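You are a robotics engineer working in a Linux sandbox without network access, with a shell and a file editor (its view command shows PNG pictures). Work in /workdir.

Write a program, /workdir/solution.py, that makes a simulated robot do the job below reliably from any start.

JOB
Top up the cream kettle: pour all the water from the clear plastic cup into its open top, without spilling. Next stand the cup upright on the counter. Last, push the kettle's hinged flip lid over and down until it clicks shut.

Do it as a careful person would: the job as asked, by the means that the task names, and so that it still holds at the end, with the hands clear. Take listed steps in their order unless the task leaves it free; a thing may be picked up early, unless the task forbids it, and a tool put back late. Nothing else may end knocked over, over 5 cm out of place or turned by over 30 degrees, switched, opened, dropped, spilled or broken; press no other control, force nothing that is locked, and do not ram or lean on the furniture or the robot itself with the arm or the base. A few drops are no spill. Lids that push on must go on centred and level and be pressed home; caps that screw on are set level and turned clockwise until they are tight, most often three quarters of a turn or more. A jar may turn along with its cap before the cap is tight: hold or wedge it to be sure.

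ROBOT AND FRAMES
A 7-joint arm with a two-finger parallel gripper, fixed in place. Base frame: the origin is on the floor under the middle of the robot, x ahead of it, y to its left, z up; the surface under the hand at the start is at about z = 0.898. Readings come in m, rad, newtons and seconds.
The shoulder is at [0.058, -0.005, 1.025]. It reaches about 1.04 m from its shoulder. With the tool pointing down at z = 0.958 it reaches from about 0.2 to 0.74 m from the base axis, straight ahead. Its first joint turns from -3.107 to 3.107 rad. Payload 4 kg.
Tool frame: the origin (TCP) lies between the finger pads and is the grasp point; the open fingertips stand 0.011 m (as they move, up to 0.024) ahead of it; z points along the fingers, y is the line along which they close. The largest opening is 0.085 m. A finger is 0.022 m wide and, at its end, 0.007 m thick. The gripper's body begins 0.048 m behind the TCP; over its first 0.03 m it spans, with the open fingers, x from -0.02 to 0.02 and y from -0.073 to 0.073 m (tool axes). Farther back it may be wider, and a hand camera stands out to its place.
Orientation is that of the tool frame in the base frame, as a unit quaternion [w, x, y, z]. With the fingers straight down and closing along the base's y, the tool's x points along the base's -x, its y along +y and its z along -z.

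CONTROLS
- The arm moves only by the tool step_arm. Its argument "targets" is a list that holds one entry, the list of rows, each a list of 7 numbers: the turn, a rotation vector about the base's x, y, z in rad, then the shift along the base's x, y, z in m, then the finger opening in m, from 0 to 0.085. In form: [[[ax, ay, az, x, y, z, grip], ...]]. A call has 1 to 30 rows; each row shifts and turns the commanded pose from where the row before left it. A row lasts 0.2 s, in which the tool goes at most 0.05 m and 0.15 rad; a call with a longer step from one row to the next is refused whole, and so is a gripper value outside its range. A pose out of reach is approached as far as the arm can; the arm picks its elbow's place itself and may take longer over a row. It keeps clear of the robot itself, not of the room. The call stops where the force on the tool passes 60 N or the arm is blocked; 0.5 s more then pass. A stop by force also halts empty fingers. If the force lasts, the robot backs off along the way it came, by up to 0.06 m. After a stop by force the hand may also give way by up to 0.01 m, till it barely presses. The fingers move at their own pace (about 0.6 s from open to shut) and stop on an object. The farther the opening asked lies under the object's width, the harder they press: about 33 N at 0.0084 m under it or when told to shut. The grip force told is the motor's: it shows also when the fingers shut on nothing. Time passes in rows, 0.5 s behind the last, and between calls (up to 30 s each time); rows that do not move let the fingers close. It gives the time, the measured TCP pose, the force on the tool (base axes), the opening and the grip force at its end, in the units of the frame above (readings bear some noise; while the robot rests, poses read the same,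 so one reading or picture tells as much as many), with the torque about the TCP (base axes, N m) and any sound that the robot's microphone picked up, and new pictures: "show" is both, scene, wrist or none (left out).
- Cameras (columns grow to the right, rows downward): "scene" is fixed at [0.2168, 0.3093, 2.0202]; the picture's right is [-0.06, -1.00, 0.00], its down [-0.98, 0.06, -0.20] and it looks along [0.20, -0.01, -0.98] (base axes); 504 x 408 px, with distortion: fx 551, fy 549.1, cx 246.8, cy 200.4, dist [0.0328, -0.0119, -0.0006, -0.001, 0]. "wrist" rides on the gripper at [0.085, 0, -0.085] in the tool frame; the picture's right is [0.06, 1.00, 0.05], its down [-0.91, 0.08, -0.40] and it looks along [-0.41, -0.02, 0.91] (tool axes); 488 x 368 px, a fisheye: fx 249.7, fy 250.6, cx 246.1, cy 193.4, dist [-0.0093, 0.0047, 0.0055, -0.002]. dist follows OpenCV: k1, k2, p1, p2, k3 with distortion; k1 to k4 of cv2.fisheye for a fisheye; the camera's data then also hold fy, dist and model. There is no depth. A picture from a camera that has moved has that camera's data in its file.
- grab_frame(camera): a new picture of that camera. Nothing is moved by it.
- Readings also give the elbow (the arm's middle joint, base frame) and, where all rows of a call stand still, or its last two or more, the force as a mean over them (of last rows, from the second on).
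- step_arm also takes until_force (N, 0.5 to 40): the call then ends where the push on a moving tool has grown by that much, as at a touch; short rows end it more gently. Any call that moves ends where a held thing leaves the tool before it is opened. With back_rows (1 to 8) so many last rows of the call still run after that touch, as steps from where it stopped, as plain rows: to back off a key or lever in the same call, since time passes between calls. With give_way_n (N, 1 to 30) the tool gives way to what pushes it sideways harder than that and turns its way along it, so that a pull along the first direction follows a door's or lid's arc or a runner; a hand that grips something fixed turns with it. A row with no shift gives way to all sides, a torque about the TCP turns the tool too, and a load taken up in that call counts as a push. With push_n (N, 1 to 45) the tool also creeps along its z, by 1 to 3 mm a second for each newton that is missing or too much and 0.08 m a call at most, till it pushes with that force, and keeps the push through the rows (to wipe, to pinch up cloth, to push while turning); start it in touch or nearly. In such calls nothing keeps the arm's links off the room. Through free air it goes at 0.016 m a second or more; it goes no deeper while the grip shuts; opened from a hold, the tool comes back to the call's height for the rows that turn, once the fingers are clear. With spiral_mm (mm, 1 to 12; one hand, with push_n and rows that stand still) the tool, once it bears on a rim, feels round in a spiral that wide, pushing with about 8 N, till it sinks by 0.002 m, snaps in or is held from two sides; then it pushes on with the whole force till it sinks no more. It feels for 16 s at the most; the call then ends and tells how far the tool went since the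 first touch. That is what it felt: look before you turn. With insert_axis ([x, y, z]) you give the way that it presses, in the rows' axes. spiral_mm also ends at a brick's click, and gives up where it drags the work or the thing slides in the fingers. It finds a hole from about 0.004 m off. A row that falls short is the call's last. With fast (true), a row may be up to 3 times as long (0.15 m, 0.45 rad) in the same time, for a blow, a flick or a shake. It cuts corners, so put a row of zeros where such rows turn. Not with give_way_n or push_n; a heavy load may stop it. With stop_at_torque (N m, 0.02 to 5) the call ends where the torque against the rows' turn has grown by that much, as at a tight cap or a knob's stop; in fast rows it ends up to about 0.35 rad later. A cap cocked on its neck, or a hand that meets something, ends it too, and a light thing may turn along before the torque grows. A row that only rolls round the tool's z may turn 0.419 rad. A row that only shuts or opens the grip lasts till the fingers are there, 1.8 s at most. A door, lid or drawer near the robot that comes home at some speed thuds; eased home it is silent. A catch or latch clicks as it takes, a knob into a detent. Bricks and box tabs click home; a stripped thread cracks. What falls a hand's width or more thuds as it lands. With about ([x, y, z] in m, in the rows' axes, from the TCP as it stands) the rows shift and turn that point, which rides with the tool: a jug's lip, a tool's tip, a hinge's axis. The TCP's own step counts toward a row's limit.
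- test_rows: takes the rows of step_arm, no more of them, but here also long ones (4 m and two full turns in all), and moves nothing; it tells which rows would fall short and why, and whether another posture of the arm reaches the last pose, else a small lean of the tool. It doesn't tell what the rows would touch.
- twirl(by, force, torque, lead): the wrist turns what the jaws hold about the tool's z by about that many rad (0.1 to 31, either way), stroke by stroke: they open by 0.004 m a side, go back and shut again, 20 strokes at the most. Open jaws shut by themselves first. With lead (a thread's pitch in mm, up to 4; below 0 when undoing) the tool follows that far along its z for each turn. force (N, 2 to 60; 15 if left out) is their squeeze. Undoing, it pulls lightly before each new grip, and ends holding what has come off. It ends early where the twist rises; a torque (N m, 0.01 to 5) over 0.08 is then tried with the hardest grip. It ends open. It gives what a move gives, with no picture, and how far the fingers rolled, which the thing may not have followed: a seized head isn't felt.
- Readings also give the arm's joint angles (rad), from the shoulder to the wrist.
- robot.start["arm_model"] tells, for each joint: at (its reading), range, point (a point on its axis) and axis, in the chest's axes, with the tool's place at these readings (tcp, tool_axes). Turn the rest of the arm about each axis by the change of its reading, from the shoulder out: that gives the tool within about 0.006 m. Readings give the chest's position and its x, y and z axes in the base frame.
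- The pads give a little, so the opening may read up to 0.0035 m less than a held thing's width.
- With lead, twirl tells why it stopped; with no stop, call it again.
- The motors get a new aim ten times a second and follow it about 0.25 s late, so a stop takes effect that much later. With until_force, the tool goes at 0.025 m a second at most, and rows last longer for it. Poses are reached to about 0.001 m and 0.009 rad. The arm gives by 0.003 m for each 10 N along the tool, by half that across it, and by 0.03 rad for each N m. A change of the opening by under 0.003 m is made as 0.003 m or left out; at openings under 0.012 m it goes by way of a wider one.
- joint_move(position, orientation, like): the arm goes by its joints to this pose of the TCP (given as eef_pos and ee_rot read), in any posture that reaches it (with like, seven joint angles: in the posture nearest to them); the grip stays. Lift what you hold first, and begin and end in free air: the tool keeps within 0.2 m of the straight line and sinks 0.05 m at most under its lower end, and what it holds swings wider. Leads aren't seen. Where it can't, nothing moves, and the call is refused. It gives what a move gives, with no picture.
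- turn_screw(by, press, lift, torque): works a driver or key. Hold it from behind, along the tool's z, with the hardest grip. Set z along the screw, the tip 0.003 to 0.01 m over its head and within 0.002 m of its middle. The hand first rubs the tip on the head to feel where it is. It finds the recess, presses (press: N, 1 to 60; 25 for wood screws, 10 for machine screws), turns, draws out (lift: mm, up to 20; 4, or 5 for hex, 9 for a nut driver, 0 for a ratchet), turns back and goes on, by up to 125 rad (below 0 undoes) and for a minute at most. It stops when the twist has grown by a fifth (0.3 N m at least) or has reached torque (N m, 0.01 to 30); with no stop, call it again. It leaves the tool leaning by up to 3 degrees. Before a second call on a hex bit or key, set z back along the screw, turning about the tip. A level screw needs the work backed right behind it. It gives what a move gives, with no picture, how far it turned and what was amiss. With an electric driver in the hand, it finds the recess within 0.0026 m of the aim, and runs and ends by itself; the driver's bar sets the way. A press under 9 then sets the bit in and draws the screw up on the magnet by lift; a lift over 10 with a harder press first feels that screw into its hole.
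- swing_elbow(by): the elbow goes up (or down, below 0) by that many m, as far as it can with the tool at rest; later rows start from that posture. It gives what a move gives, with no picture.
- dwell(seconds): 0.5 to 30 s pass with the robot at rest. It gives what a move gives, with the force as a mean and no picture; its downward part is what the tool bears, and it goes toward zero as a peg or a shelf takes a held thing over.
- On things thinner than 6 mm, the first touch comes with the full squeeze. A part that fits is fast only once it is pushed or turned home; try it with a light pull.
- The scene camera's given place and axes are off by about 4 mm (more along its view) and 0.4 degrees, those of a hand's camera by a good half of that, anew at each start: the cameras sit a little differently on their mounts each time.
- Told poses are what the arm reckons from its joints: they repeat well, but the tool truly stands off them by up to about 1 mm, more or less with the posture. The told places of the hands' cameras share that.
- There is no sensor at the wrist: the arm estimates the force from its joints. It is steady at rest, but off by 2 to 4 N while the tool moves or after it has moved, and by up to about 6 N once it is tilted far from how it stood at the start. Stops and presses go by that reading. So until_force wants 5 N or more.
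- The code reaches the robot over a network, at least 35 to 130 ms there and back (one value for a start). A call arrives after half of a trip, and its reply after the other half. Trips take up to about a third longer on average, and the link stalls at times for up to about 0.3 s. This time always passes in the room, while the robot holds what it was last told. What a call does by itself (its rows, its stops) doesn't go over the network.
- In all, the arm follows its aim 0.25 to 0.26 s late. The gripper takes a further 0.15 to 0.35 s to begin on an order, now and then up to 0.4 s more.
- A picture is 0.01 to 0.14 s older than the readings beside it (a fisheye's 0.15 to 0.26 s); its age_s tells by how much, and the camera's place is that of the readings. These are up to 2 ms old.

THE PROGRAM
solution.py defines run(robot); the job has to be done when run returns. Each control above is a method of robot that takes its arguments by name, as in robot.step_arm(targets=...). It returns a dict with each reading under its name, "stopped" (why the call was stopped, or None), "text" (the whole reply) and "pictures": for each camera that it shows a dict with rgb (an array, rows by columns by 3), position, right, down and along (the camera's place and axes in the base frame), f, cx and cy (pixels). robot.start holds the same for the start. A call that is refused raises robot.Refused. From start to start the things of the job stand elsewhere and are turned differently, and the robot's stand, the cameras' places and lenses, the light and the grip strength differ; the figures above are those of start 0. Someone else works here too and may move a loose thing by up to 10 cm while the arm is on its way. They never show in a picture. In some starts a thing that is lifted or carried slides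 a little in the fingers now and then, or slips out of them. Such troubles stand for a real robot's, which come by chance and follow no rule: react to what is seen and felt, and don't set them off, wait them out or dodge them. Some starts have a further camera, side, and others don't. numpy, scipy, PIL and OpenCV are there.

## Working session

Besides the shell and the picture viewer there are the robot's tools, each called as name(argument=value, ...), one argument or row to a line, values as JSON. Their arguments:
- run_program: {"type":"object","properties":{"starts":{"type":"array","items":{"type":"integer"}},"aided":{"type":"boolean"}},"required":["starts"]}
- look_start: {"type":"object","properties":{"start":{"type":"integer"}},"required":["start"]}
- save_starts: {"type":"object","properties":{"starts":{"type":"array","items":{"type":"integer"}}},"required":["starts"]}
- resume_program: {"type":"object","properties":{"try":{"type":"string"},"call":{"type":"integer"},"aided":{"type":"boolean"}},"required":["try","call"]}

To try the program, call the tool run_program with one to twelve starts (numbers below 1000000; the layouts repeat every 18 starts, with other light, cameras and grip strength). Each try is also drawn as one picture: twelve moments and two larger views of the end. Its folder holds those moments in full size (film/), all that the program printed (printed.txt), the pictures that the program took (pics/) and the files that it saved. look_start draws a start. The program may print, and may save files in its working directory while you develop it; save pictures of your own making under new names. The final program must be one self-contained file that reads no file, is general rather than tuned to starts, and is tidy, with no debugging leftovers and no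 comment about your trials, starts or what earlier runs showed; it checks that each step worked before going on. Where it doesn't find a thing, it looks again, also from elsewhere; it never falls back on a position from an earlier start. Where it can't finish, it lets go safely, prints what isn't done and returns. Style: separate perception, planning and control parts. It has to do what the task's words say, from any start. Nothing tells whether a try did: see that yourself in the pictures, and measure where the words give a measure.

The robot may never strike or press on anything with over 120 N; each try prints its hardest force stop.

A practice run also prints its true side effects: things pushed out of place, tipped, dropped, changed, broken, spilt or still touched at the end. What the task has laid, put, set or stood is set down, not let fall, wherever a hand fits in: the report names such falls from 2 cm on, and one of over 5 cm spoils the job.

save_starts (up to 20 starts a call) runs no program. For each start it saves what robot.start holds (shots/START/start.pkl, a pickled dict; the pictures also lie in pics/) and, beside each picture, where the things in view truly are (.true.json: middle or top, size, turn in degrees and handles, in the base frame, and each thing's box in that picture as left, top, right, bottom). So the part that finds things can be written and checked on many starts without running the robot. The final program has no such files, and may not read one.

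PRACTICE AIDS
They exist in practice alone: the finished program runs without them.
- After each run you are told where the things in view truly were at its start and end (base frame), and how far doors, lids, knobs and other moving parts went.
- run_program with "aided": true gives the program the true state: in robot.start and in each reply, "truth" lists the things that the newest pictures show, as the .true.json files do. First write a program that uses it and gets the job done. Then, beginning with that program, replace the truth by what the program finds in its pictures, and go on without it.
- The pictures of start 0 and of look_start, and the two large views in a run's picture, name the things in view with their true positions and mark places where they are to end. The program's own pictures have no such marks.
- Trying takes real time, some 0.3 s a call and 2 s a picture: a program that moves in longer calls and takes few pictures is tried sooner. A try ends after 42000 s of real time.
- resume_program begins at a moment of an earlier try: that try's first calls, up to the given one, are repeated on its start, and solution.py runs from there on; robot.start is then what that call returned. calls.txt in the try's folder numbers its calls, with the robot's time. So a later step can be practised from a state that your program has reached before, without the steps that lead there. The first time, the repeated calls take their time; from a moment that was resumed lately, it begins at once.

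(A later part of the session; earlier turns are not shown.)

View /workdir/runs/022_start18005/film.png

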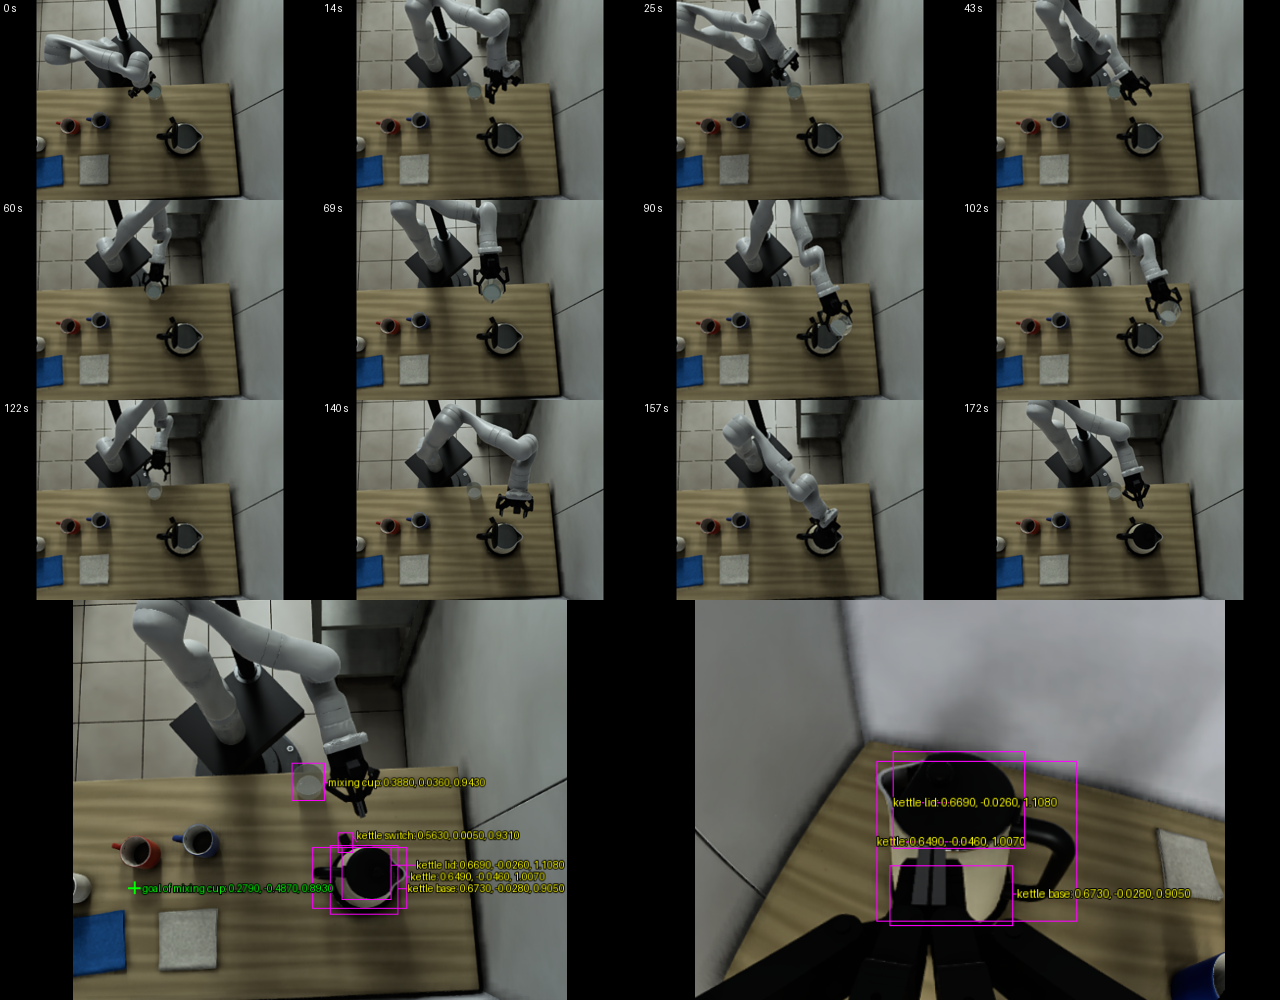

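```bash
cd /workdir && cat src/d_arm.py; cat dev/faults.py; cat dev/build.sh
```

```text
# ======================================================================================
# Control
# ======================================================================================

NOMINAL_COUNTER = 0.898      # the search begins at this height; the true one is measured
CUP_GRIP = 0.075             # the opening first asked for to hold the cup
CUP_SQUEEZE = 22
LATCH_FORCE = 45
ATTEMPTS = 6


class Arm:
    """Moves the robot through poses, keeps its latest readings and a trail to go back along."""

    def __init__(self, robot):
        self.robot = robot
        self.opening = JAWS_OPEN
        self.trail = []
        self.sounds = ""
        self.read(robot.start)

    def read(self, reply):
        w, x, y, z = reply["ee_rot"]
        self.reply = reply
        self.pose = make_pose(Rotation.from_quat([x, y, z, w]).as_matrix(), reply["eef_pos"])
        self.joints = np.array(reply["joint angles"])
        self.force = np.array(reply["wrist_force"])
        self.width, self.squeeze = reply["grip_width"], reply["gripper_force"]
        self.sounds += str(reply.get("heard", ""))

    def rows(self, path, speed, spin):
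        """Rows that lead through the path at these speeds (m/s and rad/s) at most."""
        rows = []
        for start, end in zip([self.pose, *path], path):
            turn, shift = pose_step(start, end)
            count = int(max(np.linalg.norm(shift) / speed, np.linalg.norm(turn) / spin) / 0.2) + 1
            rows += [[*(turn / count).tolist(), *(shift / count).tolist(), self.opening]] * count
        return rows

    def send(self, rows, **options):
        """Runs the rows; gives the reason if they were stopped."""
        for first in range(0, len(rows), 30):
            self.read(self.robot.step_arm(targets=[rows[first:first + 30]], **options))
            if self.reply["stopped"] or "out of reach" in self.reply["text"]:
                return self.reply["stopped"] or "a pose was out of reach"
        return None

    def nudge(self, shift):
        """Shifts the commanded pose, so that the push on a thing in the way builds up."""
        return self.send([[0.0, 0.0, 0.0, *shift.tolist(), self.opening]])

    def move(self, path, speed=0.12, spin=0.5, **options):
        return self.send(self.rows(path, speed, spin), **options)

    def follow(self, path, **how):
        stop = self.move(path, **how)
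        if stop:
            raise Setback(f"the arm stopped: {stop}")

    def progress(self, path):
        """The index of the path's pose that the tool is nearest to."""
        turn, shift = pose_step(self.pose, np.array(path))
        return int(np.argmin(np.linalg.norm(shift, axis=1) + 0.1 * np.linalg.norm(turn, axis=1)))

    def advance(self, path, **how):
        """Follows the path and adds the poses left behind to the trail."""
        way = [self.pose, *path]
        try:
            self.follow(path, **how)
        finally:
            self.trail += way[:max(self.progress(way), 1)]

    def retrace(self, mark=0):
        """Goes back to where the trail was mark poses long."""
        way = [*self.trail[mark:], self.pose]
        try:
            self.follow(way[-2::-1])
        finally:
            del self.trail[mark + self.progress(way):]

    def can_follow(self, path):
        reply = self.robot.test_rows(targets=[self.rows(path, np.inf, np.inf)])
        return "row" not in str(reply.get("would fall short", ""))

    def grip(self, opening):
        self.opening = opening
        self.read(self.robot.step_arm(targets=[[[0.0] * 6 + [opening]] * 2]))

    def take_posture(self, pose, joints):
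        x, y, z, w = Rotation.from_matrix(pose[:3, :3]).as_quat().tolist()
        self.read(self.robot.joint_move(position=pose[:3, 3].tolist(), orientation=[w, x, y, z], like=joints.tolist()))
        if self.reply["stopped"]:
            raise Setback(f"the arm stopped: {self.reply['stopped']}")

    def rest(self, seconds):
        self.read(self.robot.dwell(seconds=seconds))


class Cameras:
    """Takes pictures as views. The hand's camera is calibrated on the open fingers."""

    def __init__(self, robot, arm, model):
        self.robot, self.arm, self.model = robot, arm, model
        self.mount = np.linalg.inv(arm.pose) @ View(robot.start["pictures"]["wrist"]).pose
        self.errors = []

    def picture(self, name):
        return self.robot.grab_frame(camera=name)["pictures"][name]

    def hand(self, balls=()):
        picture = self.picture("wrist")
        if self.arm.width > JAWS_OPEN - 0.001 and len(self.errors) < 7:
            error = camera_error(View(picture), self.arm.pose)
            self.errors += [] if error is None else [error]
        error = np.median(self.errors, 0) if self.errors else np.zeros(3)
        return View(picture, balls, self.arm.pose[:3, :3] @ error)

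    def robot_balls(self):
        return self.model.balls(self.arm.joints, self.arm.pose, OPEN_HAND if self.arm.opening else SHUT_HAND)

    def fixed(self):
        names = [name for name in self.robot.start["pictures"] if name != "wrist"]
        return [View(self.picture(name), self.robot_balls()) for name in names]

    def all(self):
        """Views from every camera, the hand's first, with the robot masked out."""
        return [self.hand(self.robot_balls()), *self.fixed()]


def once(obj,name,after):
    f=getattr(obj,name); n=[0]
    def g(self,*a,**k):
        r=f(self,*a,**k); n[0]+=1; after(self,n[0]); return r
    setattr(obj,name,g)
def _cup(j,n):
    if n==1: j.scene.cup=j.scene.cup+[0.05,0.06,0]
def _kettle(j,n):
    if n==1: j.scene.kettle=Kettle(j.scene.kettle.rim+[0.03,-0.04,0],j.scene.kettle.yaw)
once(Job,'locate_cup',_cup); once(Job,'take_cup',_kettle)
_kg,_cg,_press,_cnt=kettle_guesses,cup_guesses,Job.press_lid,{'k':0,'c':0,'p':0}
def kettle_guesses(*a):
    _cnt['k']+=1; return [] if _cnt['k']==1 else _kg(*a)
def cup_guesses(*a):
    _cnt['c']+=1; return [] if _cnt['c']<=4 else _cg(*a)
def press_lid(self):
    _cnt['p']+=1
    if _cnt['p']>1: _press(self)
Job.press_lid=press_lid
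cd /workdir; cat src/[a-e]_*.py > solution.py; [ "$1" = spy ] && cat dev/spy.py >> solution.py; python3 -m py_compile solution.py; python3 -m pyflakes solution.py 2>/dev/null; wc -l solution.py
```

```bash
cd /workdir && cat src/c_planning.py
```

```text
# ======================================================================================
# Planning
# ======================================================================================

# The hand as balls (x, y, z, radius) in the tool frame.
HAND_BODY = [(0, 0, -0.10, 0.043), (0, 0, -0.14, 0.048), (0, 0, -0.18, 0.048), (0, 0, -0.22, 0.05),
             (0, 0, -0.26, 0.055), (0, 0, -0.31, 0.06), (-0.04, 0, -0.112, 0.026),
             (0.09, 0, -0.097, 0.025), (0.06, 0.03, -0.155, 0.026), (0.06, -0.03, -0.155, 0.026)]
OPEN_FINGER = [(0.047, 0.0, 0.014), (0.052, -0.025, 0.016), (0.057, -0.045, 0.02), (0.052, -0.07, 0.022)]
SHUT_FINGER = [(0.002, 0.012, 0.013), (0.008, -0.012, 0.016), (0.02, -0.035, 0.022), (0.035, -0.06, 0.024)]
OPEN_HAND, SHUT_HAND = (np.array(HAND_BODY + [(0, side * y, z, r) for y, z, r in finger for side in (1, -1)])
                        for finger in (OPEN_FINGER, SHUT_FINGER))
FINGERTIPS = np.array([(x, y, 0.024) for x in (-0.011, 0.011) for y in (-0.007, 0.007)])
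WRIST = np.array([0.0, 0.0, -0.31])
WRIST_REACH = (0.27, 0.70)
ARM_RADIUS = 0.055
# The robot's column, camera mast and mast head as (end, end, radius).
ROBOT_FRAME = [((0.06, 0.0, 0.7), (0.06, 0.0, 1.03), 0.055), ((-0.05, 0.165, 0.7), (-0.05, 0.165, 1.5), 0.035),
               ((-0.02, 0.11, 1.56), (-0.02, 0.22, 1.56), 0.075)]

VIEWING_POSTURE = np.array([0.5, 0.2, 0.0, 1.2, 0.0, 1.2, 0.0])
HEADROOM = 0.6                            # the tool stays within this height over the counter
ROUTE_GAP = 0.03                          # kept from everything on the way between postures
GRASP_DEPTH = 0.040                       # of the grasp point under the cup's rim
GRASP_DIPS = np.array([10, 17, 25, 33]) * DEG
PALM_ROOM = 0.049                         # how far the rim may come in behind the grasp point
STANDOFF, HOVER = 0.07, 0.10              # the hand waits this far before and over the grasp
POUR_TILTS = np.array([0, 15, 30, 40, 50, 60, 70, 80, 90, 100, 108]) * DEG
POUR_SWINGS = np.array([-105, -90, -75, -60, -45, 45, 60, 75, 90, 105]) * DEG    # of the lip from the fingers' way
POUR_AIMS = np.array([(-0.008, 0, 0), (-0.016, 0, 0), (-0.012, 0.01, 0), (-0.012, -0.01, 0)])    # in the kettle's frame
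STREAM_THROW = 0.012                      # the water comes down this far ahead of the lip
POUR_GAP = 0.013                          # kept between the kettle and the hand or cup
LID_SPOT = np.array([-0.085, 0.0, 0.005])  # where the fingertips push, in the lid's frame


class ArmModel:
    """The arm's kinematics, for many postures (rows of joint angles) at once."""

    def __init__(self, start):
        model = start["arm_model"]
        chest = make_pose(np.array(start["chest axes"]).T, start["chest position"])
        self.zero = np.array(model["at"])
        self.low, self.high = np.array(model["range"]).T
        self.points = from_frame(chest, np.array(model["point"]))
        self.axes = unit(np.array(model["axis"]) @ chest[:3, :3].T)
        axes = Rotation.from_matrix(chest[:3, :3] @ np.array(model["tool_axes"]).T).as_matrix()
        self.tool = make_pose(axes, from_frame(chest, np.array(model["tcp"])))
        self.shoulder = self.points[1]

    def forward(self, q):
        """The tool's poses, and a point on each joint's axis with that axis."""
        frame = np.tile(np.eye(4), (len(q), 1, 1))
        points, axes = [], []
        for point, axis, angle in zip(self.points, self.axes, (q - self.zero).T):
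            points.append(from_frame(frame, point))
            axes.append(frame[:, :3, :3] @ axis)
            frame[:, :3, :3] = frame[:, :3, :3] @ rotation(angle[:, None] * axis)
            frame[:, :3, 3] = points[-1] - frame[:, :3, :3] @ point
        return frame @ self.tool, np.stack(points, 1), np.stack(axes, 1)

    def solve(self, q, goals, rounds):
        """The postures nearest to q that reach the goals, and by how much they miss them."""
        lever = 0.3
        for remaining in range(rounds, -1, -1):
            tool, points, axes = self.forward(q)
            turn, shift = pose_step(tool, goals)
            error = np.hstack([shift, lever * turn])
            if remaining:
                rates = np.concatenate([np.cross(axes, tool[:, None, :3, 3] - points), lever * axes], 2)
                damped = rates.transpose(0, 2, 1) @ rates + 1e-4 * np.eye(6)
                step = (rates @ np.linalg.solve(damped, error[..., None]))[..., 0]
                step /= np.maximum(1, np.abs(step).max(1, keepdims=True) / 0.5)
                q = np.clip(q + step, self.low, self.high)
        return q, np.linalg.norm(error, axis=1)

    def postures(self, goals):
        """Various elbow-up postures for the goals, and the index of each one's goal."""
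        seeds = np.array([(swing, 0.5, swing, 1.7, roll, bend, -roll) for swing in (-1.1, -0.5, 0.0, 0.6)
                          for roll in (-1.6, 0.0, 1.6) for bend in (-1.0, 1.0)])
        index = np.repeat(np.arange(len(goals)), len(seeds))
        q = np.tile(seeds, (len(goals), 1))
        q[:, 0] += bearing(from_frame(goals, WRIST) - self.shoulder)[index]
        q, miss = self.solve(q, goals[index], 20)
        good = np.flatnonzero((miss < 0.001) & (self.slack(q) > 0.05))
        _, distinct = np.unique(np.column_stack([index, np.round(q / 0.5)])[good], axis=0, return_index=True)
        return q[good[distinct]], index[good[distinct]]

    def links(self, q):
        """Points along the upper arm and the forearm."""
        joints = self.forward(q)[1]
        shoulder, elbow, wrist = joints[:, 1], joints[:, 3], joints[:, 5]
        return np.concatenate([np.linspace(shoulder, elbow, 8), np.linspace(elbow, wrist, 7)[1:-1]])

    def balls(self, q, pose, hand):
        """The whole arm, in one posture, as balls in the base frame."""
        return np.vstack([np.column_stack([from_frame(pose, hand[:, :3]), hand[:, 3]]),
                          [(*point, ARM_RADIUS) for point in self.links(q[None])[:, 0]]])

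    def slack(self, q):
        """How far the joints are from their ends. The elbow's bend is well predicted, so it needs less."""
        return (np.minimum(q - self.low, self.high - q) * [1, 1, 1, 3, 1, 1.5, 1]).min(-1)

    def stretch(self, poses):
        return np.linalg.norm(from_frame(poses, WRIST) - self.shoulder, axis=-1)

    def spans(self, poses):
        stretch = self.stretch(poses)
        return (stretch > WRIST_REACH[0]) & (stretch < WRIST_REACH[1])


def cylinder_gap(radial, axial, radius, low, high):
    """Signed distance from a cylinder."""
    out, past = radial - radius, np.maximum(axial - high, low - axial)
    return np.minimum(np.maximum(out, past), 0) + np.hypot(np.maximum(out, 0), np.maximum(past, 0))


def segment_gap(points, start, end):
    start, span = np.array(start), np.subtract(end, start)
    part = np.clip((points - start) @ span / (span @ span), 0, 1)
    return np.linalg.norm(points - start - part[..., None] * span, axis=-1)


def kettle_gap(kettle, points, with_lid=True):
    """Distance from the kettle's body, spout, handle, base with its switch, and lid with its knob."""
    x, y, z = np.moveaxis(into_frame(kettle.frame(), points), -1, 0)
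    gaps = [cylinder_gap(np.hypot(x, y), z, 0.062 - 0.1 * np.minimum(z, 0), -1, 0),
            cylinder_gap(np.hypot(x + 0.06, y), z, 0.024, -0.1, 0),
            cylinder_gap(np.hypot(x - np.clip(x, 0.05, 0.125), y), z, 0.014, -0.17, 0),
            cylinder_gap(np.hypot(x, y), z, 0.096, -1, 0.03 - KETTLE_HEIGHT),
            cylinder_gap(np.hypot(x - 0.052, y + 0.094), z, 0.022, -1, 0.05 - KETTLE_HEIGHT)]
    if with_lid:
        x, y, z = np.moveaxis(into_frame(kettle.lid_frame(LID_OPEN), points), -1, 0)
        gaps += [cylinder_gap(np.hypot(x + LID_RADIUS, y), z, LID_RADIUS + 0.001, -0.01, 0.012),
                 cylinder_gap(np.hypot(x + 0.075, y), z, 0.012, 0, 0.026)]
    return np.min(gaps, 0)


def hand_with_cup(hold):
    """The hand's balls, and small ones on the wall of the cup, whose pose in the tool frame is hold."""
    rings = [heading(full_circle(16)) * (CUP_RIM + part * (CUP_FOOT - CUP_RIM)) - UP * part * CUP_HEIGHT
             for part in (0, 0.33, 0.67, 1)]
    points = from_frame(hold, np.vstack(rings))
    return np.vstack([OPEN_HAND, np.column_stack([points, np.full(len(points), 0.001)])])


def grasp_pose(cup, azimuth, dip):
    short = max(CUP_RIM + (GRASP_DEPTH * np.sin(dip) - PALM_ROOM) / np.cos(dip), 0)
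    return make_pose(tool_axes(azimuth, dip), cup - GRASP_DEPTH * UP - short * heading(azimuth))


def backed_off(pose, by):
    """The pose drawn back, level, against the way that the fingers point."""
    return shifted(pose, -by * heading(bearing(pose[:3, 2])))


def upright_pose(hold, azimuth, rim):
    """The tool's pose, pointing to azimuth, that holds the cup upright with its rim's middle at rim."""
    axis = hold[:3, 2]
    ahead = unit(UP - axis[2] * axis)
    axes = rotation(azimuth * UP) @ np.array([ahead, np.cross(axis, ahead), axis])
    return make_pose(axes, rim - axes @ hold[:3, 3])


def lifted(pose, kettle):
    """The pose raised so far that the cup is over the mugs."""
    return shifted(pose, UP * max(kettle.rim[2] - 0.02 - pose[2, 3], 0))


def carry_path(start, end, kettle):
    """The climb from start to over the height of the open lid, and the way from there to end over the kettle."""
    height = max(kettle.rim[2] + 2 * LID_RADIUS + CUP_HEIGHT - GRASP_DEPTH + 0.03, end[2, 3])
    across = between(start, shifted(end, UP * (height - end[2, 3])), 10)
    clear = [start] + [pose for pose in across if level_length(pose[:3, 3] - kettle.rim) > 0.17]
    crest = shifted(clear[-1], UP * (height - clear[-1][2, 3]))
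    return between(start, crest, 5), between(crest, across[-1], 5) + between(across[-1], end, 3)


def raised_clear(paths, balls, kettle):
    """Paths raised till the balls clear the kettle, so that they only ever sink; and the heights added."""
    heights = np.full(paths.shape[:2], 0.03)
    tight = np.ones(heights.shape, bool)
    while tight.any():
        points = from_frame(shifted(paths[tight], heights[tight][:, None] * UP), balls[:, :3])
        lack = POUR_GAP - (kettle_gap(kettle, points) - balls[:, 3]).min(1)
        heights[tight] += np.where(lack > 0, np.maximum(lack, 0.003), 0)
        heights = np.maximum.accumulate(heights[:, ::-1], 1)[:, ::-1]
        tight[tight] = lack > 0
    return shifted(paths, heights[..., None] * UP), heights


def strides(corners, stride):
    return [q for start, end in zip(corners, corners[1:])
            for q in np.linspace(start, end, 2 + int(np.abs(end - start).max() / stride))[1:]]


def lid_push_pose(kettle, axes, angle, aside):
    """The pose in which the shut fingertips just touch the lid's outer face, the lid at angle."""
    lid = kettle.lid_frame(angle)
    tips = FINGERTIPS @ axes.T
    height = tips @ lid[:3, 2]
    weight = np.exp((height.min() - height) / 0.003)
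    touch = weight @ tips / weight.sum()
    touch += lid[:3, 2] * (height.min() - touch @ lid[:3, 2])
    return make_pose(axes, from_frame(lid, LID_SPOT + [0, aside, 0]) - touch)


class Planner:
    """Chooses poses, postures and paths that are in reach and clear of the scene."""

    def __init__(self, model, scene):
        self.model, self.scene = model, scene
        self.random = np.random.default_rng(0)

    def thing_gap(self, points, with_cup=True, with_lid=True):
        """Distance of points from the things, the counter and the robot's frame."""
        scene, height = self.scene, points[..., 2]
        gaps = [height - scene.counter - scene.clutter]
        gaps += [segment_gap(points, start, end) - radius for start, end, radius in ROBOT_FRAME]
        gaps += [cylinder_gap(level_length(points - mug), height, MUG_REACH, 0, mug[2]) for mug in scene.mugs]
        if scene.kettle is not None:
            gaps.append(kettle_gap(scene.kettle, points, with_lid))
        if scene.cup is not None and with_cup:
            gaps.append(cylinder_gap(level_length(points - scene.cup), height, CUP_RIM, 0, scene.cup[2]))
        return np.min(gaps, 0)

    def bound_gap(self, points):
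        """How far points lie inside the workspace. Walls aren't modelled, so the arm stays round the
        robot and on its ways to the things."""
        scene, shoulder = self.scene, self.model.shoulder
        inside = [0.46 - level_length(points - shoulder),
                  0.16 - segment_gap(points[..., :2], shoulder[:2], self.model.tool[:2, 3])]
        if scene.kettle is not None:
            inside.append(0.28 - segment_gap(points[..., :2], shoulder[:2], scene.kettle.rim[:2]))
            inside.append(0.36 - level_length(points - (shoulder + 2 * scene.kettle.rim) / 3))
        if scene.cup is not None:
            inside.append(0.16 - segment_gap(points[..., :2], shoulder[:2], scene.cup[:2]))
        return np.max(inside, 0)

    def gap(self, points, **which):
        return np.minimum(self.thing_gap(points, **which), self.bound_gap(points))

    def hand_gap(self, poses, balls, **which):
        return (self.gap(from_frame(poses, balls[:, :3]), **which) - balls[:, 3]).min(-1)

    def arm_gap(self, q):
        return self.gap(self.model.links(q)[3:]).min(0) - ARM_RADIUS

    def follow_cost(self, q, paths):
        """How awkward each path is for the arm from the posture beside it; infinite where it fails."""
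        cost = np.full(len(q), np.inf)
        alive, travel = np.arange(len(q)), np.zeros(len(q))
        slack, gap, wrist_bend = np.ones((3, len(q)))
        for step in range(paths.shape[1]):
            if not len(alive):
                break
            moved, miss = self.model.solve(q, paths[alive, step], 3)
            travel[alive] += np.abs(moved - q).max(1) ** 2
            slack[alive] = np.minimum(slack[alive], self.model.slack(moved))
            gap[alive] = np.minimum(gap[alive], self.arm_gap(moved))
            wrist_bend[alive] = np.minimum(wrist_bend[alive], np.abs(moved[:, 5]))
            good = (miss < 0.004) & (slack[alive] > 0.05) & (gap[alive] > 0.01)
            q, alive = moved[good], alive[good]
        cost[alive] = (0.3 * travel + 5 * np.maximum(0.5 - slack, 0) + 25 * np.maximum(0.07 - gap, 0)
                       + 2 * np.maximum(0.4 - wrist_bend, 0))[alive]
        return cost

    def best(self, paths, costs, now, what):
        """The index of the best path, and the posture to begin it in."""
        if len(paths):
            paths = np.array(paths)
            q, index = self.model.postures(paths[:, 0])
            elbow_height = self.model.forward(q)[1][:, 3, 2]
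            cost = (np.array(costs)[index] + self.follow_cost(q, paths[index])
                    + 0.15 * np.abs(q - now).max(1) - 2 * elbow_height)
            if np.isfinite(cost).any():
                return index[np.argmin(cost)], q[np.argmin(cost)]
        raise NoWay(f"there is no clear way to {what}")

    def route_measures(self, routes, balls):
        """For routes of four postures each: the gaps along them, and their lengths."""
        blend = np.array([np.interp(np.linspace(0, 3, 43), range(4), corner) for corner in np.eye(4)]).T
        q = (blend @ routes).reshape(-1, 7)
        poses = self.model.forward(q)[0]
        hand, links = from_frame(poses, balls[:, :3]), self.model.links(q)[3:]
        things, bounds = (np.minimum((gap(hand) - balls[:, 3]).min(1), gap(links).min(0) - ARM_RADIUS)
                          for gap in (self.thing_gap, self.bound_gap))
        bounds = np.minimum(bounds, self.scene.counter + HEADROOM - poses[:, 2, 3])
        bounds += max(ROUTE_GAP + 0.003 - bounds[[0, -1]].min(), 0)    # they widen to take in the two ends
        joint_way, tool_way = (np.linalg.norm(np.diff(way, axis=1), axis=2).sum(1)
                               for way in (routes, poses[:, :3, 3].reshape(len(routes), -1, 3)))
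        return np.minimum(things, bounds).reshape(len(routes), -1), joint_way + 2 * tool_way

    def joint_route(self, start, goal, balls, stride):
        """Postures, a stride apart, that lead from start to goal: the straight way, bent till it is clear.
        Only next to an end may it come as close to things as that end is."""
        straight = np.linspace(start, goal, 4)
        gaps = self.route_measures(straight[None], balls)[0][0]
        first, last = np.minimum(gaps[[0, -1]] - 0.003, ROUTE_GAP)
        wanted = np.interp(np.linspace(0, 1, len(gaps)), [0.05, 0.2, 0.8, 0.95], [first, ROUTE_GAP, ROUTE_GAP, last])
        if (gaps > wanted).all():
            return strides([start, goal], stride)
        for needed in np.minimum(np.linspace(ROUTE_GAP, 0.016, 8)[:, None], wanted):
            route = straight
            for size in (0.5, 0.4, 0.3, 0.2, 0.15, 0.1, 0.1, 0.05):
                routes = np.tile(route, (100, 1, 1))
                routes[1:, 1:3] += self.random.normal(size=(99, 2, 7)) * self.random.uniform(0.1, 1, (99, 1, 1)) * size
                routes[:, 1:3] = np.clip(routes[:, 1:3], self.model.low + 0.08, self.model.high - 0.08)
                gaps, lengths = self.route_measures(routes, balls)
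                best = np.argmin(lengths + 200 * np.maximum(0.05 - gaps, 0).mean(1)
                                 + 100 * np.maximum(needed + 0.003 - gaps, 0).max(1))
                route = routes[best]
            if (gaps[best] > needed).all():
                return strides(route, stride)
        raise NoWay("the arm's way is blocked")

    def view(self, target, mount, distance, slope, azimuth):
        """A posture in which the hand's camera, at mount in the tool frame, looks at target."""
        outward = bearing(target - self.model.shoulder)
        tilt = np.arctan2(-mount[0, 2], mount[2, 2])
        paths, costs = [], []
        for turn, lean, far in itertools.product(np.arange(-90, 91, 22.5) * DEG, np.array([-25, -12, 0, 12]) * DEG,
                                                 (0.85, 1, 1.25)):
            axes = tool_axes((outward if azimuth is None else azimuth) + turn, slope + lean - tilt)
            pose = make_pose(axes, target - axes @ from_frame(mount, UP * distance * far))
            if self.model.spans(pose) and self.hand_gap(pose, OPEN_HAND) > 0.035:
                paths.append([pose])
                costs.append(abs(turn) + 2 * abs(lean) + 2 * abs(far - 1))
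        return self.best(paths, costs, VIEWING_POSTURE, "a place to look from")[1]

    def pours(self, hold, count):
        """The best few ways to tip the held cup, its lip low over the opening: (cost, pose at each tilt)."""
        kettle = self.scene.kettle
        balls = hand_with_cup(hold)
        paths, costs, kinds = [], [], []
        for azimuth, swing in itertools.product(full_circle(36), POUR_SWINGS):
            towards = heading(azimuth + swing)
            tipped = varied(np.eye(4), POUR_TILTS[:, None] * np.r_[0, 0, 0, np.cross(UP, towards)])
            tipped = shifted(tipped @ upright_pose(hold, azimuth, -CUP_RIM * towards), -STREAM_THROW * towards)
            fingers = from_frame(tipped[POUR_TILTS > 45 * DEG], OPEN_HAND[:, :3])
            stream_gap = (segment_gap(fingers, 0 * UP, -UP) - OPEN_HAND[:, 3]).min()
            for aim in POUR_AIMS:
                path = shifted(tipped, from_frame(kettle.frame(), aim))
                if self.model.spans(shifted(path, 0.05 * UP)).all():
                    paths.append(path)
                    costs.append(30 * np.linalg.norm(aim) + 150 * max(0.022 - stream_gap, 0))
                    kinds.append((round(azimuth / (20 * DEG)), swing))
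        if not paths:
            return []
        paths, heights = raised_clear(np.array(paths), balls, kettle)
        costs = (np.array(costs) + 50 * heights[:, POUR_TILTS > 45 * DEG].mean(1)
                 + 25 * np.maximum(self.model.stretch(paths).max(1) - 0.66, 0))
        good = self.model.spans(paths).all(1) & (self.hand_gap(paths, balls, with_cup=False).min(1) > 0.01)
        chosen = {}
        for index in np.argsort(costs):
            if good[index] and len(chosen) < count:
                chosen.setdefault(kinds[index], (costs[index], list(paths[index])))
        return list(chosen.values())

    def grasp(self, now):
        """Azimuth and dip of a side grasp that suits the pour too, with the posture to begin it in."""
        cup, kettle = self.scene.cup, self.scene.kettle
        grasps, paths, costs = [], [], []
        for dip in GRASP_DIPS:
            pours = self.pours(np.linalg.inv(grasp_pose(np.zeros(3), 0.0, dip)), 3)
            for azimuth in full_circle(36):
                grasp = grasp_pose(cup, azimuth, dip)
                before = backed_off(grasp, STANDOFF)
                way_in = np.array([shifted(before, HOVER * UP), before, grasp])
                gap = self.hand_gap(way_in, OPEN_HAND, with_cup=False).min()
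                if gap < 0.005 or not self.model.spans(way_in).all():
                    continue
                for cost, pour in pours:
                    lift = between(grasp, lifted(grasp, kettle), 3)
                    carry = sum(carry_path(lift[-1], pour[0], kettle), lift)
                    if self.hand_gap(np.array(carry), OPEN_HAND, with_cup=False).min() > 0.005:
                        grasps.append((azimuth, dip))
                        paths.append(list(way_in) + carry + pour)
                        costs.append(cost + 100 * max(0.014 - gap, 0) + dip + 2 * self.model.stretch(before))
        index, q = self.best(paths, costs, now, "take the cup")
        return (*grasps[index], q)

    def deliveries(self, hold, pose, now):
        """Ways from the present pose to an empty cup, best first, as (climb, approach, tipping)."""
        balls = hand_with_cup(hold)
        pours = self.pours(hold, 24)
        if not pours:
            return []
        ways = [(*carry_path(pose, tipping[0], self.scene.kettle), tipping) for _, tipping in pours]
        paths = np.array([sum(way, []) for way in ways])
        costs = [cost for cost, _ in pours] + self.follow_cost(np.tile(now, (len(ways), 1)), paths)
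        costs[self.hand_gap(paths, balls, with_cup=False).min(1) < 0.008] = np.inf
        return [ways[index] for index in np.argsort(costs) if np.isfinite(costs[index])]

    def set_down(self, hold, azimuth):
        """The pose that stands the held cup in its place; it leans a little if the hand would land first."""
        toe = self.scene.cup - CUP_HEIGHT * UP + CUP_FOOT * heading(azimuth)
        leans = varied(np.eye(4), np.arange(9)[:, None] * DEG * np.r_[0, 0, 0, heading(azimuth + 90 * DEG)])
        poses = shifted(leans @ upright_pose(hold, azimuth, self.scene.cup - toe), toe)
        lowest = (from_frame(poses, OPEN_HAND[:, :3])[..., 2] - OPEN_HAND[:, 3]).min(1)
        return poses[np.argmax(np.minimum(lowest, self.scene.counter + 0.002))]

    def lid_push(self, now):
        """The fingertips' path from behind the open lid to just short of shut, and the posture to begin in."""
        kettle = self.scene.kettle
        angles = np.linspace(LID_OPEN + 22 * DEG, 5 * DEG, 20)
        paths, costs = [], []
        for turn, dip in itertools.product(np.arange(-60, 61, 10) * DEG, np.array([45, 50, 55, 60]) * DEG):
            if abs(turn) < 25 * DEG:
                continue
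            axes = tool_axes(kettle.yaw + np.pi + turn, dip)
            path = np.array([lid_push_pose(kettle, axes, angle, 0.029 * np.sign(turn)) for angle in angles])
            if self.model.spans(path).all() and self.hand_gap(path, SHUT_HAND, with_lid=False).min() > 0:
                paths.append(path)
                costs.append(abs(abs(turn) - 40 * DEG) + 3 * abs(dip - 55 * DEG))
        index, q = self.best(paths, costs, now, "push the lid")
        return list(paths[index]), q
```

```bash
cd /workdir && cp solution.py dev/final_v2.py && sh dev/build.sh spy && cat dev/faults.py >> solution.py && python3 -c "import solution" && cat dev/spy.py
```

```text
1383 solution.py


import pickle,sys,traceback
class Spy:
    def __init__(s,r): s.r=r; s.start={k:v for k,v in r.start.items() if k!='truth'}; s.Refused=r.Refused; s.log=[('start',r.start)]; s.n=0; s.lines=[]; s.job=None; s.seen={}
    def __getattr__(s,n):
        def call(**k):
            f=sys._getframe(1); names=[]
            while f:
                if isinstance(f.f_locals.get('self'),Job): names.append(f.f_code.co_name)
                f=f.f_back
            names=[a for a in names if a not in('look_at','travel','check_hold','track_cup','has_slid')]; tag=names[0] if names else ''
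            try: d=getattr(s.r,n)(**k)
            except s.Refused as e: s.note('REFUSED',tag,n,e); raise
            s.n+=1
            std=('stopped','text','time_s','eef_pos','ee_rot','wrist_force','torque','grip_width','gripper_force','joint angles','elbow','chest position','chest axes','truth','pictures',"joints allow a turn about the tool's z of")
            if n!='grab_frame': s.note(s.n,tag,n[:5],d.get('time_s'),d.get('eef_pos'),'f',d.get('wrist_force'),'g',d.get('grip_width'),d.get('gripper_force'),'q',np.round(d.get('joint angles',[]),2).tolist(),d['stopped'] or '',{a:b for a,b in d.items() if a not in std} or '')
            if d.get('pictures'):
                j=s.job; a=j.arm
                if 'wrist' in d['pictures']: s.seen[tag]=s.seen.get(tag,-1)+1
                tag+=str(s.seen.get(tag,0))
                s.log.append((tag,dict(d,pose=a.pose,q=a.joints,width=a.width,hold=j.hold,cup=j.scene.cup,kettle=j.scene.kettle and (j.scene.kettle.rim,j.scene.kettle.yaw),mugs=j.scene.mugs,n=s.n,errors=list(j.cameras.errors))))
                if 'wrist' in d['pictures']: s.note(s.n,'  PIC',tag,'hold',None if j.hold is None else np.round(j.hold[:3,3]*1000,1).tolist(),'cup',None if j.scene.cup is None else np.round(j.scene.cup,4).tolist(),[(t['centre'],t['tilt']) for t in d.get('truth',[]) if t['name']=='mixing cup'])
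            return {k:v for k,v in d.items() if k!='truth'}
        return call
    def note(s,*a): s.lines.append(' '.join(map(str,a)).replace(', ',','))
    def save(s): pickle.dump(s.log,open('log.pkl','wb')); open('trace.txt','w').write('\n'.join(s.lines)+'\n')
def run(robot):
    spy=Spy(robot)
    try:
        job=spy.job=Job(spy); job.work(); print('undone',job.left_undone())
    finally: spy.save()
```

run_program(
  starts=[18008],
  aided=true,
)

```text
start 18008: the program ran to its end; ended at 355 s after 196 calls; force stops 0; side effects: none; picture: runs/023_start18008/film.png
truly, at the start (base frame, m): mixing cup middle [0.342, 0.12, 0.941], turned -40.0 degrees; kettle middle [0.548, 0.381, 1.005], turned -103.0 degrees; break counter top [0.566, -0.185, 0.891], turned -87.0 degrees; kettle lid middle [0.544, 0.359, 1.164], turned to 82.0 degrees (shut 0.0, open 82.0); mug middle [0.419, -0.02, 0.939], turned -70.0 degrees; mug middle [0.527, 0.13, 0.939], turned -123.0 degrees; mug middle [0.491, -0.24, 0.939], turned -130.0 degrees; tea towel middle [0.699, -0.038, 0.894], its own corners [[0.619, 0.035, 0.892], [0.619, 0.028, 0.894], [0.623, 0.029, 0.896], [0.626, 0.032, 0.898]], 27% lying open; kettle switch middle [0.449, 0.379, 0.929], turned to 0.0 degrees (shut 0.0, open 14.0)
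truly, at the end (base frame, m): mixing cup middle [0.343, 0.12, 0.941], turned -41.0 degrees; kettle middle [0.548, 0.381, 1.005], turned -103.0 degrees; break counter top [0.566, -0.185, 0.891], turned -87.0 degrees; kettle lid middle [0.555, 0.408, 1.106], turned to -0.0 degrees (shut 0.0, open 82.0); kettle switch middle [0.449, 0.379, 0.929], turned to 0.0 degrees (shut 0.0, open 14.0); kettle base middle [0.559, 0.414, 0.903], turned -95.0 degrees; mug middle [0.527, 0.13, 0.939], turned -123.0 degrees
truly, parts that move: kettle lid turns from 0 (shut) to 82 (open) degrees: 82 at the start, -0 to 82 on the way, -0 at the end; kettle switch turns from 0 (shut) to 14 (open) degrees: 0 at the start, 0 to 0 on the way, 0 at the end; spare glove drawer slides from 0 (shut) to 376 (open) mm: 0 at the start, 0 to 0 on the way, 0 at the end
Setback: the cup isn't where it was
Setback: the kettle doesn't seem to be where it was
Setback: the lid is down, but no click was heard
undone []
```

```bash
cd /workdir && sh dev/build.sh && cmp solution.py dev/final_v2.py && echo same && python3 -c "
import random
random.seed(77)
L=[l for l in range(18) if l!=5]; random.shuffle(L)
print([18*random.randrange(200,55000)+l for l in L])"
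```

```text
1351 solution.py
same
[989102, 590068, 207295, 938394, 963078, 229192, 602058, 989437, 461969, 219320, 394636, 382825, 141980, 106449, 653565, 922223, 310725]
```

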